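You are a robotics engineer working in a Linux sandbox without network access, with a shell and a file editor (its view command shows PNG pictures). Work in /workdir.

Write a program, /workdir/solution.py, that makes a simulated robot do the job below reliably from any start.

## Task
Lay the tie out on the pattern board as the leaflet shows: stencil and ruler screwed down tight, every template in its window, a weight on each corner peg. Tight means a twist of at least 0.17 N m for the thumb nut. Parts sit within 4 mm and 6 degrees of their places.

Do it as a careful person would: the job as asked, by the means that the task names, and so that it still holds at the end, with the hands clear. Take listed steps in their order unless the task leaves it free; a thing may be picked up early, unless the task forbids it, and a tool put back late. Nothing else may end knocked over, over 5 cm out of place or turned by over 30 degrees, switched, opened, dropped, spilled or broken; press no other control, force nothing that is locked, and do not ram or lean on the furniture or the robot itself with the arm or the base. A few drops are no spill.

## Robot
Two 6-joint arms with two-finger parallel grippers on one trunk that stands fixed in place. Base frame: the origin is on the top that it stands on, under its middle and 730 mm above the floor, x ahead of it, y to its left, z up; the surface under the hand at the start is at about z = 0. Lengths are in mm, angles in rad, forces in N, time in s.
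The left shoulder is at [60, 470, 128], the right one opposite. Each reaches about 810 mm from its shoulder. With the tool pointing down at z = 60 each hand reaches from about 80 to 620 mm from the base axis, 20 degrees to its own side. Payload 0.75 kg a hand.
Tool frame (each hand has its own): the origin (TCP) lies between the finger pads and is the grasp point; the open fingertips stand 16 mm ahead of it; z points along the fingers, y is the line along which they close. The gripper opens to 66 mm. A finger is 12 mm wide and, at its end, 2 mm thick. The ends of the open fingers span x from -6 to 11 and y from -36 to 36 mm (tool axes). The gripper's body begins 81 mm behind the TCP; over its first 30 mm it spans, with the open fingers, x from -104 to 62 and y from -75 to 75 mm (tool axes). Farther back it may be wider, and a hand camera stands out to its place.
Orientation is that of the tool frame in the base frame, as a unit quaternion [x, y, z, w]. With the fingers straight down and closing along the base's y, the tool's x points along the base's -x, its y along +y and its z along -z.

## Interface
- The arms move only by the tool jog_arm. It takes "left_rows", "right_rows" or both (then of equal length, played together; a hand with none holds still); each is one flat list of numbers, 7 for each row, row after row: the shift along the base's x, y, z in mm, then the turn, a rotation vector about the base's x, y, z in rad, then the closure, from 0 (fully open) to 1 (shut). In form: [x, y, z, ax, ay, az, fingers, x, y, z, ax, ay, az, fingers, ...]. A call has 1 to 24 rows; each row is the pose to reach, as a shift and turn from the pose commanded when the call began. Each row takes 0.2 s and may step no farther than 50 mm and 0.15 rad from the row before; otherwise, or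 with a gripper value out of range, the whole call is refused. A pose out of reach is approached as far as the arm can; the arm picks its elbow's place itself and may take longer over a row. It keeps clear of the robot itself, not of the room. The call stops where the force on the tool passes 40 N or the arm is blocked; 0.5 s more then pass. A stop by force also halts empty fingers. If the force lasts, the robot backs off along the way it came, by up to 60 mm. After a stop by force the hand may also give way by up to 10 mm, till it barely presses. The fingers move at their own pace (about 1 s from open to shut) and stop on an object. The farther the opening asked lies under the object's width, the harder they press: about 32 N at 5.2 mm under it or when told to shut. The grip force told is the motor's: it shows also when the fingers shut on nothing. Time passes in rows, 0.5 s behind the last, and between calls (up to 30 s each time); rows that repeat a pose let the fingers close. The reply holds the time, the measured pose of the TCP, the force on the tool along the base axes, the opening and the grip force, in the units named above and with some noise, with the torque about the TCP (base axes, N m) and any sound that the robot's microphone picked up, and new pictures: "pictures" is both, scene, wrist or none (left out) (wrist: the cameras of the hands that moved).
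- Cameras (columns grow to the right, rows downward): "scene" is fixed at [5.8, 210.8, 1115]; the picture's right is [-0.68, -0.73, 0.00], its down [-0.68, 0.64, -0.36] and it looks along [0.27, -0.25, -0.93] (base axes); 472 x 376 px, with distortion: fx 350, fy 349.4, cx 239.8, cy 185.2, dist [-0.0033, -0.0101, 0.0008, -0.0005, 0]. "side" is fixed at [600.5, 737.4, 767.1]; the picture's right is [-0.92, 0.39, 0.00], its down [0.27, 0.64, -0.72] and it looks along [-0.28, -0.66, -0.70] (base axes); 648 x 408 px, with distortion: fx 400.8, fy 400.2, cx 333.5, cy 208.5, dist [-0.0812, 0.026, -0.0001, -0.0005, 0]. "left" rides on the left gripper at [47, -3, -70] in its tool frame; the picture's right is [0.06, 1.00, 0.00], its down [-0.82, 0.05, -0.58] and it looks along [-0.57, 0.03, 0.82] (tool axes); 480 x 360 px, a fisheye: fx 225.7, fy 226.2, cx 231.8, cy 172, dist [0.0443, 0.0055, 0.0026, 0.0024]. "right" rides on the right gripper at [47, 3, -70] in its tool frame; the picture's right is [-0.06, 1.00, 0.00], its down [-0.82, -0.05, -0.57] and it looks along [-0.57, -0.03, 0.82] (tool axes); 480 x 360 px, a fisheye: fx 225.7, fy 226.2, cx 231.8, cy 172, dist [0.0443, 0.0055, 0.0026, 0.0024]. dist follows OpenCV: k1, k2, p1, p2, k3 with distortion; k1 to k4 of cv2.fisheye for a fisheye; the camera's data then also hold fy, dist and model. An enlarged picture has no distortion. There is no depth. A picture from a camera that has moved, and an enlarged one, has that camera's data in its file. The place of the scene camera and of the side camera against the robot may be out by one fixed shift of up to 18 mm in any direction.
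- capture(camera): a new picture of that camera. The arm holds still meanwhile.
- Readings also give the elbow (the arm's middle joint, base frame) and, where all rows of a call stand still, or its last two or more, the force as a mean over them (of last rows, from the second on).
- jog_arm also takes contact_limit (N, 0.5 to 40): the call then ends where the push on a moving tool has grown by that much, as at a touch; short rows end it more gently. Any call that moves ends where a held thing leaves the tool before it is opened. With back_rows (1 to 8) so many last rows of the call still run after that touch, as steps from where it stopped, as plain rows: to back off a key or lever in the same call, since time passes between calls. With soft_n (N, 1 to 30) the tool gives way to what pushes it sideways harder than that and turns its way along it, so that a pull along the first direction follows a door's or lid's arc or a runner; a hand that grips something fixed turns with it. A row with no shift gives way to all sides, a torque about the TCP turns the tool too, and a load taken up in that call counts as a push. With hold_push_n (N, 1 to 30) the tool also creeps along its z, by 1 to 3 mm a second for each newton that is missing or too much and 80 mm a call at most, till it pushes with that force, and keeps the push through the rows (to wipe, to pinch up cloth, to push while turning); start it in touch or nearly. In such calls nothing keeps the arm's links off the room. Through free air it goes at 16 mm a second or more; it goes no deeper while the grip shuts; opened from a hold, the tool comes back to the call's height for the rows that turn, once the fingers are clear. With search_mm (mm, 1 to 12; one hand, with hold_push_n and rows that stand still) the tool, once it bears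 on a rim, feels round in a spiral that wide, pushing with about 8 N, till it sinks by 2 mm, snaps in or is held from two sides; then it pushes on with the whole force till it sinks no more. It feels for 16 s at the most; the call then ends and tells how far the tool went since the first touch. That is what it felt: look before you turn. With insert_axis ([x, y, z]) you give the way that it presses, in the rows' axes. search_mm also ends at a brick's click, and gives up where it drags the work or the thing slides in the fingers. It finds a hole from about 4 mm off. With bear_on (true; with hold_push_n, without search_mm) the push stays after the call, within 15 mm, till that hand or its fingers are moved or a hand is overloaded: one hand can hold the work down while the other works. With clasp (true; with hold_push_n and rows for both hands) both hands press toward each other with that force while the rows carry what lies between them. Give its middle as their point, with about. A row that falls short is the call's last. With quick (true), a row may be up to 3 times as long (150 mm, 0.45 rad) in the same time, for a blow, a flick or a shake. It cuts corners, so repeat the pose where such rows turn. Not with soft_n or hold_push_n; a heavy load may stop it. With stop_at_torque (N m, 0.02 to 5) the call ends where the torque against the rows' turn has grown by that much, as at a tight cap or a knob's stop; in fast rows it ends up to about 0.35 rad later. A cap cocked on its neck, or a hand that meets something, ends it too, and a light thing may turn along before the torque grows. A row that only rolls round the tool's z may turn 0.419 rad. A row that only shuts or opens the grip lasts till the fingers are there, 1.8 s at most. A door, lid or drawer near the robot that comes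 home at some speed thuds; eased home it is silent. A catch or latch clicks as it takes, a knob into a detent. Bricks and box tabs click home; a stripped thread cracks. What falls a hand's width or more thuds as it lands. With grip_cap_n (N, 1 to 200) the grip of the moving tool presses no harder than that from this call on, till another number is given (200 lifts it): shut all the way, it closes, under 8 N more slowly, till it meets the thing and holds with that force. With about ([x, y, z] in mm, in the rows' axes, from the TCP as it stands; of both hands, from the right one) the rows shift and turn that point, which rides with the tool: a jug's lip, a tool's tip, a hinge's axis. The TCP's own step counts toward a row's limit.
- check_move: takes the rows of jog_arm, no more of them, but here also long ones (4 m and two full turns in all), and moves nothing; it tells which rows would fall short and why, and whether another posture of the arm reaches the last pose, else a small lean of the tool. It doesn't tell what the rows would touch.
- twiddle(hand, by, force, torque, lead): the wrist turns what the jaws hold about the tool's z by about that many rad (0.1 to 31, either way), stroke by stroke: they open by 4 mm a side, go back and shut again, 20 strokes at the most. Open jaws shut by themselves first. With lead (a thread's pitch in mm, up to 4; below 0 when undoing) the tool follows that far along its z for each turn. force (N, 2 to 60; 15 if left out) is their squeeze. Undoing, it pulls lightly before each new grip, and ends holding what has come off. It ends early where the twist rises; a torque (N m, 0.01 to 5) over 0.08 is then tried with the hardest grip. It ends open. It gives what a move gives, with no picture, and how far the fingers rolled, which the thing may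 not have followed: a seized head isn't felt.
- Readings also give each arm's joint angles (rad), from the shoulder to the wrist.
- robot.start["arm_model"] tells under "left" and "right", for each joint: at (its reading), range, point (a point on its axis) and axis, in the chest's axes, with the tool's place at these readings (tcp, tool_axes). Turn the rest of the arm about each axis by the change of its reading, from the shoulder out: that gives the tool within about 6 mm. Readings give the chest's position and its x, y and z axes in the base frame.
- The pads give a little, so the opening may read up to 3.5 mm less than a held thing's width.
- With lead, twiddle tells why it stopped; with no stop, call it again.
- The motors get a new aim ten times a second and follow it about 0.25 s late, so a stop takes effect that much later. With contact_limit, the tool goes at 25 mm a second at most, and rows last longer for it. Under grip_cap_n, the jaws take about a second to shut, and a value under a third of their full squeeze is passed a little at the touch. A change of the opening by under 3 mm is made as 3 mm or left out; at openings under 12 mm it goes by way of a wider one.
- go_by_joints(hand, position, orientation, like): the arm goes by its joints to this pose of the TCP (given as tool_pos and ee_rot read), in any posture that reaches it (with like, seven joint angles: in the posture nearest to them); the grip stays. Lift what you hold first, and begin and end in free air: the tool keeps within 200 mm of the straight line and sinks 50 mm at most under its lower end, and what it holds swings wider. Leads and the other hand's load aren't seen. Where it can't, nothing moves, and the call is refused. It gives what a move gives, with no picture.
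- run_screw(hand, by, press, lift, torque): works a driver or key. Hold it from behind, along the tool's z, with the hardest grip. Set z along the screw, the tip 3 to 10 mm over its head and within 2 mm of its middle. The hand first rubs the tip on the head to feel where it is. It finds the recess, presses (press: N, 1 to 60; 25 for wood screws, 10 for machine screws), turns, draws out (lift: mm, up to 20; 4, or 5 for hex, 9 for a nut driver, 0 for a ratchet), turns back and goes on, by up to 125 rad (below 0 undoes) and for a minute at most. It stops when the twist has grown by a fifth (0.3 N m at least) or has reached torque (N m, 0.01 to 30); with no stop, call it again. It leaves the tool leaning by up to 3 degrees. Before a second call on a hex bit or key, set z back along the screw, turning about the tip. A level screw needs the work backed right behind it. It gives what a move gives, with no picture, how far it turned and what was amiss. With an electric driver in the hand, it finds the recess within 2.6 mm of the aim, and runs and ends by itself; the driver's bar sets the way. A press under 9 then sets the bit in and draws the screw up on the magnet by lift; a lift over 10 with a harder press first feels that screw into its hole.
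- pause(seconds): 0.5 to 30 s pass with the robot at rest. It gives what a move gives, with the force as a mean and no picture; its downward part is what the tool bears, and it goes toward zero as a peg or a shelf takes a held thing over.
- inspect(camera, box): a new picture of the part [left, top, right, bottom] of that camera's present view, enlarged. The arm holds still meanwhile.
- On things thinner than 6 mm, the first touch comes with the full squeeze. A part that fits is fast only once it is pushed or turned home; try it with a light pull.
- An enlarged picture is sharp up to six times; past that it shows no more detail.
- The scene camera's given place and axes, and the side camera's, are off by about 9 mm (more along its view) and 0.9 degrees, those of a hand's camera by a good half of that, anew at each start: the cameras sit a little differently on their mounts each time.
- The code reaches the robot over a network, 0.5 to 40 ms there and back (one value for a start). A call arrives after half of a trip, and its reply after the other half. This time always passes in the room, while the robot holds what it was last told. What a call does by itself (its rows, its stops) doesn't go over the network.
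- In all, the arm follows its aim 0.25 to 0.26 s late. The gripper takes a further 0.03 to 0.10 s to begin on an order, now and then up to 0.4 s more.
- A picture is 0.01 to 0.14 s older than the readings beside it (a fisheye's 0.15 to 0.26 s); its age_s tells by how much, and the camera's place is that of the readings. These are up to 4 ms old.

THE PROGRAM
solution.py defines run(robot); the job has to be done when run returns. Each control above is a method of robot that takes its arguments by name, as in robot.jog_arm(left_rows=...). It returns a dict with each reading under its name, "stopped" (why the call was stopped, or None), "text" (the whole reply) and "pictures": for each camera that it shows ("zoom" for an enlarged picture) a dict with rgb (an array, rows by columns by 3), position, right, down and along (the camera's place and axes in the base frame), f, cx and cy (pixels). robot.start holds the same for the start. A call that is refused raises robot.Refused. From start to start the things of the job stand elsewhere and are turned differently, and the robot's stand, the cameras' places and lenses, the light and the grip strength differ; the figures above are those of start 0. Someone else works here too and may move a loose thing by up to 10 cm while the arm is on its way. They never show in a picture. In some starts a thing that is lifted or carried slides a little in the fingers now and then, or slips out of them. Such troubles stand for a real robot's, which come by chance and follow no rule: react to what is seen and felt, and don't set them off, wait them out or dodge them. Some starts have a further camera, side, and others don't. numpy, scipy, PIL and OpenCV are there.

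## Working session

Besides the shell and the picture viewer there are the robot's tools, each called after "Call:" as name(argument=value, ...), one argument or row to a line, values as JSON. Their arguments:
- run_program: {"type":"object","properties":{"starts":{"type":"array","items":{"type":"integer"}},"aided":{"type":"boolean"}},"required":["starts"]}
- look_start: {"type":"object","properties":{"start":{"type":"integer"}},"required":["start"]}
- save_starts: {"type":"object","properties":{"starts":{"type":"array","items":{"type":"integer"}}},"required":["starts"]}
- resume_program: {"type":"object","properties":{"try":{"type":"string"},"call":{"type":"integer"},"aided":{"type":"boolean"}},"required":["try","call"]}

Start 0 reads:
time_s: 0.0
left_tool_pos: [287.4, 8.0, 220.3]
left_ee_rot: [0.004, 1.0, 0.01, -0.005]
left_ft_force: [0.0, -1.0, -0.2]
left_wrist_torque: [0.0, 0.05, 0.0]
left_gripper_width: 66.0
left_grasp_force: 0.1
left_joint angles: [1.114, 0.682, 0.0, 0.56, 0.002, 1.922, 1.105]
left_elbow: [164.0, 259.1, 323.0]
right_tool_pos: [367.1, -281.5, 252.1]
right_ee_rot: [-0.001, 1.0, -0.005, -0.008]
right_ft_force: [0.3, 0.4, -0.2]
right_wrist_torque: [0.02, 0.04, -0.01]
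right_gripper_width: 66.0
right_grasp_force: 0.1
right_joint angles: [0.55, 0.019, 0.0, 1.47, 0.0, 1.674, 0.548]
right_elbow: [115.0, -435.9, 426.9]
chest position: [0.0, -0.1, 128.0]
chest axes: [[1.0, 0.0, 0.0], [0.0, 1.0, 0.0], [0.0, 0.0, 1.0]]
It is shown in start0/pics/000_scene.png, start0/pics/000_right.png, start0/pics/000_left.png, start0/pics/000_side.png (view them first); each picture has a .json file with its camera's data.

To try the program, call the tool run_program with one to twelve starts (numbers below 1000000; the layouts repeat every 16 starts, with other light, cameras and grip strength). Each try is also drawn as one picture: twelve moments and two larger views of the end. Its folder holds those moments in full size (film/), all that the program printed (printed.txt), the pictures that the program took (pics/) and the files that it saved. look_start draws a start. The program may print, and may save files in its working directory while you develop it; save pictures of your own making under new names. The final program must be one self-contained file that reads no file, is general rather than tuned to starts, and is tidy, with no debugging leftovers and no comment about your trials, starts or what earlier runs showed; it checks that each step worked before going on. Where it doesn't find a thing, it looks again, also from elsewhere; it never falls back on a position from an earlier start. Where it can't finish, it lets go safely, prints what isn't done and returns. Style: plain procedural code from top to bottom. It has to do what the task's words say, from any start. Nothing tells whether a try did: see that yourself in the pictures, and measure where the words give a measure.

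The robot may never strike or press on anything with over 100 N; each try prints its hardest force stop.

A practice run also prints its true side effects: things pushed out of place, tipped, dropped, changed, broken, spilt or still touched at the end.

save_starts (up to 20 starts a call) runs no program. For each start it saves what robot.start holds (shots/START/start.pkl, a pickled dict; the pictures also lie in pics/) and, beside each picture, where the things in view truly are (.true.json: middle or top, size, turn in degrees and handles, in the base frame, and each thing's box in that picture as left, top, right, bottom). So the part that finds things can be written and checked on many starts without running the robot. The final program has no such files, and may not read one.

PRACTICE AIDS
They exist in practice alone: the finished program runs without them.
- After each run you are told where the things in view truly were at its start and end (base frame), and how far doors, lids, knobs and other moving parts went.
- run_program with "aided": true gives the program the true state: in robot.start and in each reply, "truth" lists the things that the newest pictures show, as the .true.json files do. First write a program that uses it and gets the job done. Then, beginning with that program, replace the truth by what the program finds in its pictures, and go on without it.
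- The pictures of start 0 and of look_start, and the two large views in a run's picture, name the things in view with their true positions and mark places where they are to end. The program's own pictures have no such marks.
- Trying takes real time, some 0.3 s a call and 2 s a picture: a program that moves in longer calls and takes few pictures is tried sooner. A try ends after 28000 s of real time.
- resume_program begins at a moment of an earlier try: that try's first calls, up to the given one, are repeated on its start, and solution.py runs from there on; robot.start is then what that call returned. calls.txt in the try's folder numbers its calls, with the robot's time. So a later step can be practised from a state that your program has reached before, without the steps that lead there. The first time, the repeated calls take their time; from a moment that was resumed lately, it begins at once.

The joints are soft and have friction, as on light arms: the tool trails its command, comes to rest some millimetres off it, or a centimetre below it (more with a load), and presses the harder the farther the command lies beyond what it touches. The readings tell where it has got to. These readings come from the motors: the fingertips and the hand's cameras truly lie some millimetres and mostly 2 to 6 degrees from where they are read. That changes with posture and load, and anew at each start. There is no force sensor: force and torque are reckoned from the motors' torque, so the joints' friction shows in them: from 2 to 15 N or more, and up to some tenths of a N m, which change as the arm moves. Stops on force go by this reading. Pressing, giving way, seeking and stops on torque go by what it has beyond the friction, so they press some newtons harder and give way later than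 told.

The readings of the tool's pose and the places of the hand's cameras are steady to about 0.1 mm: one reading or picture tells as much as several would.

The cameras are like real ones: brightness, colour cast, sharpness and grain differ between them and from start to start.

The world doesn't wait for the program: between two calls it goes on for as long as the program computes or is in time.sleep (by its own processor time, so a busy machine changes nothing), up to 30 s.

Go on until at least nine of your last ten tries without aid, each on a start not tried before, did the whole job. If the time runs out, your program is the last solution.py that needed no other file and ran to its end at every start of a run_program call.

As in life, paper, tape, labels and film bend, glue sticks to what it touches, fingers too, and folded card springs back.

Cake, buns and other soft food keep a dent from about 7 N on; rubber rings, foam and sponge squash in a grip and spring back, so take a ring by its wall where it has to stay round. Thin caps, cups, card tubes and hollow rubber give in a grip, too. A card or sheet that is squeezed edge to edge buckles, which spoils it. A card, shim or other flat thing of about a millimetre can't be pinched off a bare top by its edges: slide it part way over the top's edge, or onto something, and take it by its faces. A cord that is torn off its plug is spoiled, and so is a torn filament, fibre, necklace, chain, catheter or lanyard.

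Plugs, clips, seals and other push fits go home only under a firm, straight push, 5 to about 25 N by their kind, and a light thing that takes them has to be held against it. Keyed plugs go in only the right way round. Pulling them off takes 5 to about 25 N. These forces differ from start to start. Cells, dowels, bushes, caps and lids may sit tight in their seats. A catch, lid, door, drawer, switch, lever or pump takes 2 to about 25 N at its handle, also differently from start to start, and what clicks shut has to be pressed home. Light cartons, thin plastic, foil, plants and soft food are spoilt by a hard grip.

```bash
cd /workdir; ls -laR . | head -60; for f in start0/pics/*.json; do echo $f; cat $f; echo; done; nproc; free -g; python3 -c "import cv2, scipy, numpy; print(cv2.__version__, scipy.__version__, numpy.__version__)"
```

```text
.:
total 16
drwxr-xr-x  4 agent agent 4096 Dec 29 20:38 .
drwxr-xr-x 22 root  root  4096 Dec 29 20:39 ..
drwxr-xr-x  2 agent agent 4096 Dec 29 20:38 pics
drwxr-xr-x  3 agent agent 4096 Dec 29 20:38 start0

./pics:
total 8
drwxr-xr-x 2 agent agent 4096 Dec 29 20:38 .
drwxr-xr-x 4 agent agent 4096 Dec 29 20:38 ..

./start0:
total 12
drwxr-xr-x 3 agent agent 4096 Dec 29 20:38 .
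drwxr-xr-x 4 agent agent 4096 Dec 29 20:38 ..
drwxr-xr-x 2 agent agent 4096 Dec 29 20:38 pics

./start0/pics:
total 1152
drwxr-xr-x 2 agent agent   4096 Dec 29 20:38 .
drwxr-xr-x 3 agent agent   4096 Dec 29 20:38 ..
-rw-r--r-- 1 agent agent    268 Jan  1  1970 000_left.json
-rw-r--r-- 1 agent agent 284495 Jan  1  1970 000_left.png
-rw-r--r-- 1 agent agent    271 Jan  1  1970 000_right.json
-rw-r--r-- 1 agent agent 228989 Jan  1  1970 000_right.png
-rw-r--r-- 1 agent agent    275 Jan  1  1970 000_scene.json
-rw-r--r-- 1 agent agent 282178 Jan  1  1970 000_scene.png
-rw-r--r-- 1 agent agent    274 Jan  1  1970 000_side.json
-rw-r--r-- 1 agent agent 352468 Jan  1  1970 000_side.png
start0/pics/000_left.json
{"position": [240.9, 4.7, 290.1], "right": [-0.0524, 0.9984, 0.0206], "down": [0.8225, 0.0315, 0.5678], "along": [0.5663, 0.0468, -0.8229], "f": 225.7, "cx": 231.8, "cy": 172.0, "fy": 226.2, "dist": [0.0443, 0.0055, 0.0026, 0.0024], "model": "fisheye", "age_s": 0.218}
start0/pics/000_right.json
{"position": [320.6, -278.1, 322.5], "right": [0.0577, 0.9982, -0.0098], "down": [0.8255, -0.0421, 0.5629], "along": [0.5615, -0.0405, -0.8265], "f": 225.7, "cx": 231.8, "cy": 172.0, "fy": 226.2, "dist": [0.0443, 0.0055, 0.0026, 0.0024], "model": "fisheye", "age_s": 0.2}
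start0/pics/000_scene.json
{"position": [5.8, 210.8, 1115.0], "right": [-0.6829, -0.7305, 0.0], "down": [-0.6802, 0.6358, -0.3648], "along": [0.2665, -0.2491, -0.9311], "f": 350.0, "cx": 239.8, "cy": 185.2, "fy": 349.4, "dist": [-0.0033, -0.0101, 0.0008, -0.0005, 0], "model": "radial", "age_s": 0.118}
start0/pics/000_side.json
{"position": [600.5, 737.4, 767.1], "right": [-0.9208, 0.3901, 0.0], "down": [0.2721, 0.6423, -0.7166], "along": [-0.2795, -0.6598, -0.6975], "f": 400.8, "cx": 333.5, "cy": 208.5, "fy": 400.2, "dist": [-0.0812, 0.026, -0.0001, -0.0005, 0], "model": "radial", "age_s": 0.074}
2
               total        used        free      shared  buff/cache   available
Mem:               3           0           3           0           0           3
Swap:              0           0           0
4.12.0 1.16.1 2.3.5
```

View /workdir/start0/pics/000_scene.png

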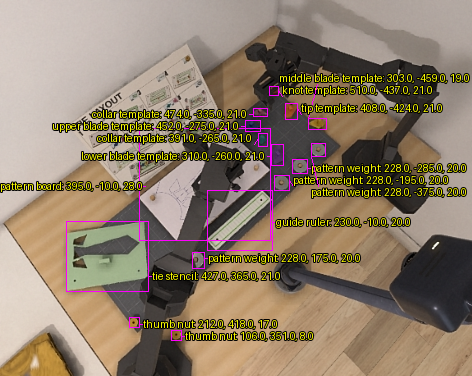

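View /workdir/start0/pics/000_side.png

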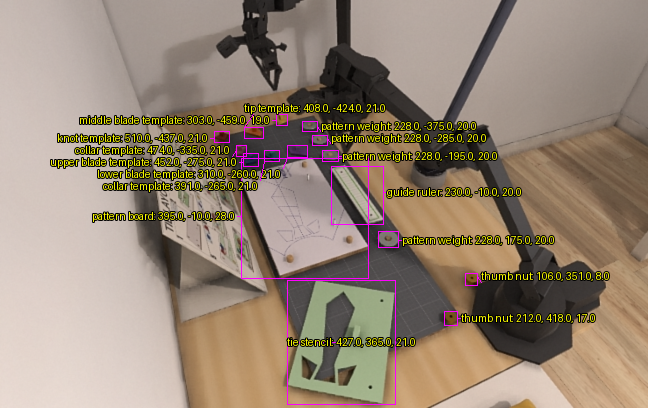

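View /workdir/start0/pics/000_left.png

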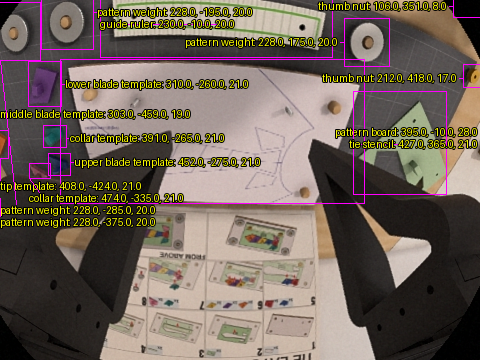

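View /workdir/start0/pics/000_right.png

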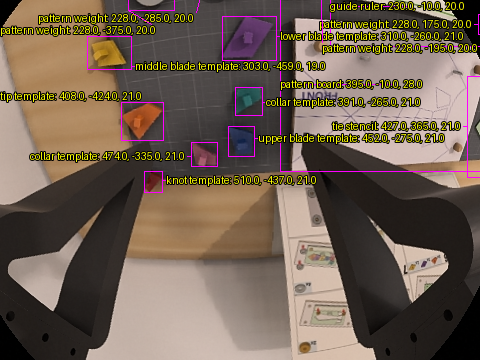

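Call:
save_starts(
  starts=[0,1,2,3,4,5,6,7,8,9,10,11,12,13,14,15],
)

```text
shots/0: start.pkl, pics/000_scene.true.json, pics/000_right.true.json, pics/000_left.true.json, pics/000_side.true.json
shots/1: start.pkl, pics/000_scene.true.json, pics/000_right.true.json, pics/000_left.true.json, pics/000_side.true.json
shots/2: start.pkl, pics/000_scene.true.json, pics/000_right.true.json, pics/000_left.true.json, pics/000_side.true.json
shots/3: start.pkl, pics/000_scene.true.json, pics/000_right.true.json, pics/000_left.true.json, pics/000_side.true.json
shots/4: start.pkl, pics/000_scene.true.json, pics/000_right.true.json, pics/000_left.true.json, pics/000_side.true.json
shots/5: start.pkl, pics/000_scene.true.json, pics/000_right.true.json, pics/000_left.true.json, pics/000_side.true.json
shots/6: start.pkl, pics/000_scene.true.json, pics/000_right.true.json, pics/000_left.true.json, pics/000_side.true.json
shots/7: start.pkl, pics/000_scene.true.json, pics/000_right.true.json, pics/000_left.true.json, pics/000_side.true.json
shots/8: start.pkl, pics/000_scene.true.json, pics/000_right.true.json, pics/000_left.true.json, pics/000_side.true.json
shots/9: start.pkl, pics/000_scene.true.json, pics/000_right.true.json, pics/000_left.true.json, pics/000_side.true.json
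shots/10: start.pkl, pics/000_scene.true.json, pics/000_right.true.json, pics/000_left.true.json, pics/000_side.true.json
shots/11: start.pkl, pics/000_scene.true.json, pics/000_right.true.json, pics/000_left.true.json, pics/000_side.true.json
shots/12: start.pkl, pics/000_scene.true.json, pics/000_right.true.json, pics/000_left.true.json, pics/000_side.true.json
shots/13: start.pkl, pics/000_scene.true.json, pics/000_right.true.json, pics/000_left.true.json, pics/000_side.true.json
shots/14: start.pkl, pics/000_scene.true.json, pics/000_right.true.json, pics/000_left.true.json, pics/000_side.true.json
shots/15: start.pkl, pics/000_scene.true.json, pics/000_right.true.json, pics/000_left.true.json, pics/000_side.true.json
```

```bash
cd /workdir; ls shots/0 shots/0/pics; cat shots/0/pics/000_scene.true.json; echo; python3 -c "
import pickle
s=pickle.load(open('shots/0/start.pkl','rb'))
for k,v in s.items():
    if k=='pictures':
        for c,p in v.items(): print(c,{a:(b.shape if a=='rgb' else b) for a,b in p.items()})
    else: print(k,':',v)
"
```

```text
shots/0:
pics
start.pkl

shots/0/pics:
000_left.json
000_left.png
000_left.true.json
000_right.json
000_right.png
000_right.true.json
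000_scene.json
000_scene.png
000_scene.true.json
000_side.json
000_side.png
000_side.true.json
{"time_s": 0.0, "things": [{"name": "pattern board", "centre": [395.0, -10.0, 28.0], "size": [380.0, 220.0, 37.0], "yaw": -90.0, "tilt": 0, "foot_top_z": [9.0, 46.0], "box": [139, 128, 270, 240]}, {"name": "tie stencil", "centre": [427.0, 365.0, 21.0], "size": [240.0, 176.0, 24.0], "yaw": -124.0, "tilt": 0, "foot_top_z": [9.0, 33.0], "box": [66, 221, 148, 291]}, {"name": "guide ruler", "centre": [230.0, -10.0, 20.0], "size": [240.0, 45.0, 5.0], "yaw": -90.0, "tilt": 0, "foot_top_z": [17.0, 22.0], "box": [207, 190, 272, 250]}, {"name": "knot template", "centre": [510.0, -437.0, 21.0], "size": [35.0, 41.0, 24.0], "yaw": -137.0, "tilt": 0, "foot_top_z": [9.0, 33.0], "box": [269, 86, 278, 95]}, {"name": "upper blade template", "centre": [452.0, -275.0, 21.0], "size": [48.0, 35.0, 24.0], "yaw": -176.0, "tilt": 0, "foot_top_z": [9.0, 33.0], "box": [245, 120, 260, 131]}, {"name": "middle blade template", "centre": [303.0, -459.0, 19.0], "size": [57.0, 46.0, 24.0], "yaw": 18.0, "tilt": 17, "foot_top_z": [-2.0, 40.0], "box": [308, 118, 326, 129]}, {"name": "lower blade template", "centre": [310.0, -260.0, 21.0], "size": [61.0, 58.0, 24.0], "yaw": -100.0, "tilt": 0, "foot_top_z": [9.0, 33.0], "box": [271, 144, 283, 165]}, {"name": "tip template", "centre": [408.0, -424.0, 21.0], "size": [60.0, 60.0, 24.0], "yaw": -114.0, "tilt": 0, "foot_top_z": [9.0, 33.0], "box": [285, 103, 297, 119]}, {"name": "collar template", "centre": [474.0, -335.0, 21.0], "size": [44.0, 33.0, 24.0], "yaw": -110.0, "tilt": 0, "foot_top_z": [9.0, 33.0], "box": [253, 108, 267, 116]}, {"name": "collar template", "centre": [391.0, -265.0, 21.0], "size": [44.0, 33.0, 24.0], "yaw": -75.0, "tilt": 0, "foot_top_z": [9.0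, 33.0], "box": [258, 133, 267, 146]}, {"name": "pattern weight", "centre": [228.0, 175.0, 20.0], "size": [50.0, 50.0, 5.0], "yaw": -90.0, "tilt": 0, "foot_top_z": [17.0, 22.0], "box": [192, 252, 204, 268]}, {"name": "pattern weight", "centre": [228.0, -195.0, 20.0], "size": [50.0, 50.0, 5.0], "yaw": -90.0, "tilt": 0, "foot_top_z": [17.0, 22.0], "box": [274, 175, 289, 190]}, {"name": "pattern weight", "centre": [228.0, -285.0, 20.0], "size": [50.0, 50.0, 5.0], "yaw": -90.0, "tilt": 0, "foot_top_z": [17.0, 22.0], "box": [292, 159, 307, 173]}, {"name": "pattern weight", "centre": [228.0, -375.0, 20.0], "size": [50.0, 50.0, 5.0], "yaw": -90.0, "tilt": 0, "foot_top_z": [17.0, 22.0], "box": [311, 143, 325, 156]}, {"name": "thumb nut", "centre": [106.0, 351.0, 8.0], "size": [25.0, 25.0, 15.0], "yaw": -86.0, "tilt": 0, "foot_top_z": [0.0, 15.0], "box": [171, 330, 181, 340]}, {"name": "thumb nut", "centre": [212.0, 418.0, 17.0], "size": [25.0, 25.0, 15.0], "yaw": -103.0, "tilt": 0, "foot_top_z": [9.0, 24.0], "box": [129, 317, 139, 327]}]}
stopped : None
text : time_s: 0.0
left_tool_pos: [287.4, 8.0, 220.3]
left_ee_rot: [0.004, 1.0, 0.01, -0.005]
left_ft_force: [0.0, -1.0, -0.2]
left_wrist_torque: [0.0, 0.05, 0.0]
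left_gripper_width: 66.0
left_grasp_force: 0.1
left_joint angles: [1.114, 0.682, 0.0, 0.56, 0.002, 1.922, 1.105]
left_elbow: [164.0, 259.1, 323.0]
right_tool_pos: [367.1, -281.5, 252.1]
right_ee_rot: [-0.001, 1.0, -0.005, -0.008]
right_ft_force: [0.3, 0.4, -0.2]
right_wrist_torque: [0.02, 0.04, -0.01]
right_gripper_width: 66.0
right_grasp_force: 0.1
right_joint angles: [0.55, 0.019, 0.0, 1.47, 0.0, 1.674, 0.548]
right_elbow: [115.0, -435.9, 426.9]
chest position: [0.0, -0.1, 128.0]
chest axes: [[1.0, 0.0, 0.0], [0.0, 1.0, 0.0], [0.0, 0.0, 1.0]]
time_s : 0.0
left_tool_pos : [287.4, 8.0, 220.3]
left_ee_rot : [0.004, 1.0, 0.01, -0.005]
left_ft_force : [0.0, -1.0, -0.2]
left_wrist_torque : [0.0, 0.05, 0.0]
left_gripper_width : 66.0
left_grasp_force : 0.1
left_joint angles : [1.114, 0.682, 0.0, 0.56, 0.002, 1.922, 1.105]
left_elbow : [164.0, 259.1, 323.0]
right_tool_pos : [367.1, -281.5, 252.1]
right_ee_rot : [-0.001, 1.0, -0.005, -0.008]
right_ft_force : [0.3, 0.4, -0.2]
right_wrist_torque : [0.02, 0.04, -0.01]
right_gripper_width : 66.0
right_grasp_force : 0.1
right_joint angles : [0.55, 0.019, 0.0, 1.47, 0.0, 1.674, 0.548]
right_elbow : [115.0, -435.9, 426.9]
chest position : [0.0, -0.1, 128.0]
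chest axes : [[1.0, 0.0, 0.0], [0.0, 1.0, 0.0], [0.0, 0.0, 1.0]]
scene {'position': array([   5.8,  210.8, 1115. ]), 'right': array([-0.6829, -0.7305,  0.    ]), 'down': array([-0.6802,  0.6358, -0.3648]), 'along': array([ 0.2665, -0.2491, -0.9311]), 'f': 350.0, 'cx': 239.8, 'cy': 185.2, 'fy': 349.4, 'dist': array([-0.0033, -0.0101,  0.0008, -0.0005,  0.    ]), 'model': 'radial', 'age_s': 0.118, 'rgb': (376, 472, 3)}
right {'position': array([ 320.6, -278.1,  322.5]), 'right': array([ 0.0577,  0.9982, -0.0098]), 'down': array([ 0.8255, -0.0421,  0.5629]), 'along': array([ 0.5615, -0.0405, -0.8265]), 'f': 225.7, 'cx': 231.8, 'cy': 172.0, 'fy': 226.2, 'dist': array([0.0443, 0.0055, 0.0026, 0.0024]), 'model': 'fisheye', 'age_s': 0.2, 'rgb': (360, 480, 3)}
left {'position': array([240.9,   4.7, 290.1]), 'right': array([-0.0524,  0.9984,  0.0206]), 'down': array([0.8225, 0.0315, 0.5678]), 'along': array([ 0.5663,  0.0468, -0.8229]), 'f': 225.7, 'cx': 231.8, 'cy': 172.0, 'fy': 226.2, 'dist': array([0.0443, 0.0055, 0.0026, 0.0024]), 'model': 'fisheye', 'age_s': 0.218, 'rgb': (360, 480, 3)}
side {'position': array([600.5, 737.4, 767.1]), 'right': array([-0.9208,  0.3901,  0.    ]), 'down': array([ 0.2721,  0.6423, -0.7166]), 'along': array([-0.2795, -0.6598, -0.6975]), 'f': 400.8, 'cx': 333.5, 'cy': 208.5, 'fy': 400.2, 'dist': array([-0.0812,  0.026 , -0.0001, -0.0005,  0.    ]), 'model': 'radial', 'age_s': 0.074, 'rgb': (408, 648, 3)}
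arm_model : {'left': {'at': [1.113, 0.68242, 0.0, 0.56025, 0.00157, 1.92073, 1.10497], 'range': [[-3.05433, 3.05433], [-1.81514, 1.22173], [0.0, 0.0], [0.03491, 3.10669], [-3.05433, 3.05433], [-1.8326, 2.19911], [-3.05433, 3.05433]], 'point': [[60.0, 470.0, -48.0], [60.0, 470.0, 0.0], [60.0, 470.0, 0.0], [164.1, 258.8, 195.3], [247.8, 89.0, 259.8], [289.6, 4.1, 292.0], [288.5, 6.1, 187.3]], 'axis': [[0.0, 0.0, -1.0], [0.897, 0.4421, 0.0], [0.0, 0.0, 0.0], [0.897, 0.4421, 0.0], [-0.4185, 0.8491, -0.3222], [0.8972, 0.4416, -0.0014], [0.011, -0.019, 0.9998]], 'slides': [False, False, False, False, False, False, False], 'tcp': [287.5, 7.9, 92.3], 'tool_axes': [[-0.9999, 0.0075, 0.0103], [0.0077, 0.9998, 0.019], [-0.0102, 0.019, -0.9998]]}, 'right': {'at': [0.55048, 0.0185, 0.0, 1.46939, 0.00017, 1.67307, 0.54821], 'range': [[-3.05433, 3.05433], [-1.81514, 1.22173], [0.0, 0.0], [0.03491, 3.10669], [-3.05433, 3.05433], [-1.8326, 2.19911], [-3.05433, 3.05433]], 'point': [[60.0, -470.0, -48.0], [60.0, -470.0, 0.0], [60.0, -470.0, 0.0], [115.5, -435.9, 298.9], [285.3, -331.7, 315.4], [370.3, -279.6, 323.7], [368.5, -280.6, 219.0]], 'axis': [[0.0, 0.0, 1.0], [-0.5231, 0.8523, 0.0], [0.0, 0.0, 0.0], [-0.5231, 0.8523, 0.0], [0.8494, 0.5213, 0.0827], [-0.5231, 0.8523, 0.0001], [-0.0166, -0.0101, -0.9998]], 'slides': [False, False, False, False, False, False, False], 'tcp': [367.0, -281.6, 124.0], 'tool_axes': [[-0.9999, -0.0014, 0.0158], [-0.0015, 0.9999, -0.0101], [-0.0158, -0.0101, -0.9998]]}}
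```

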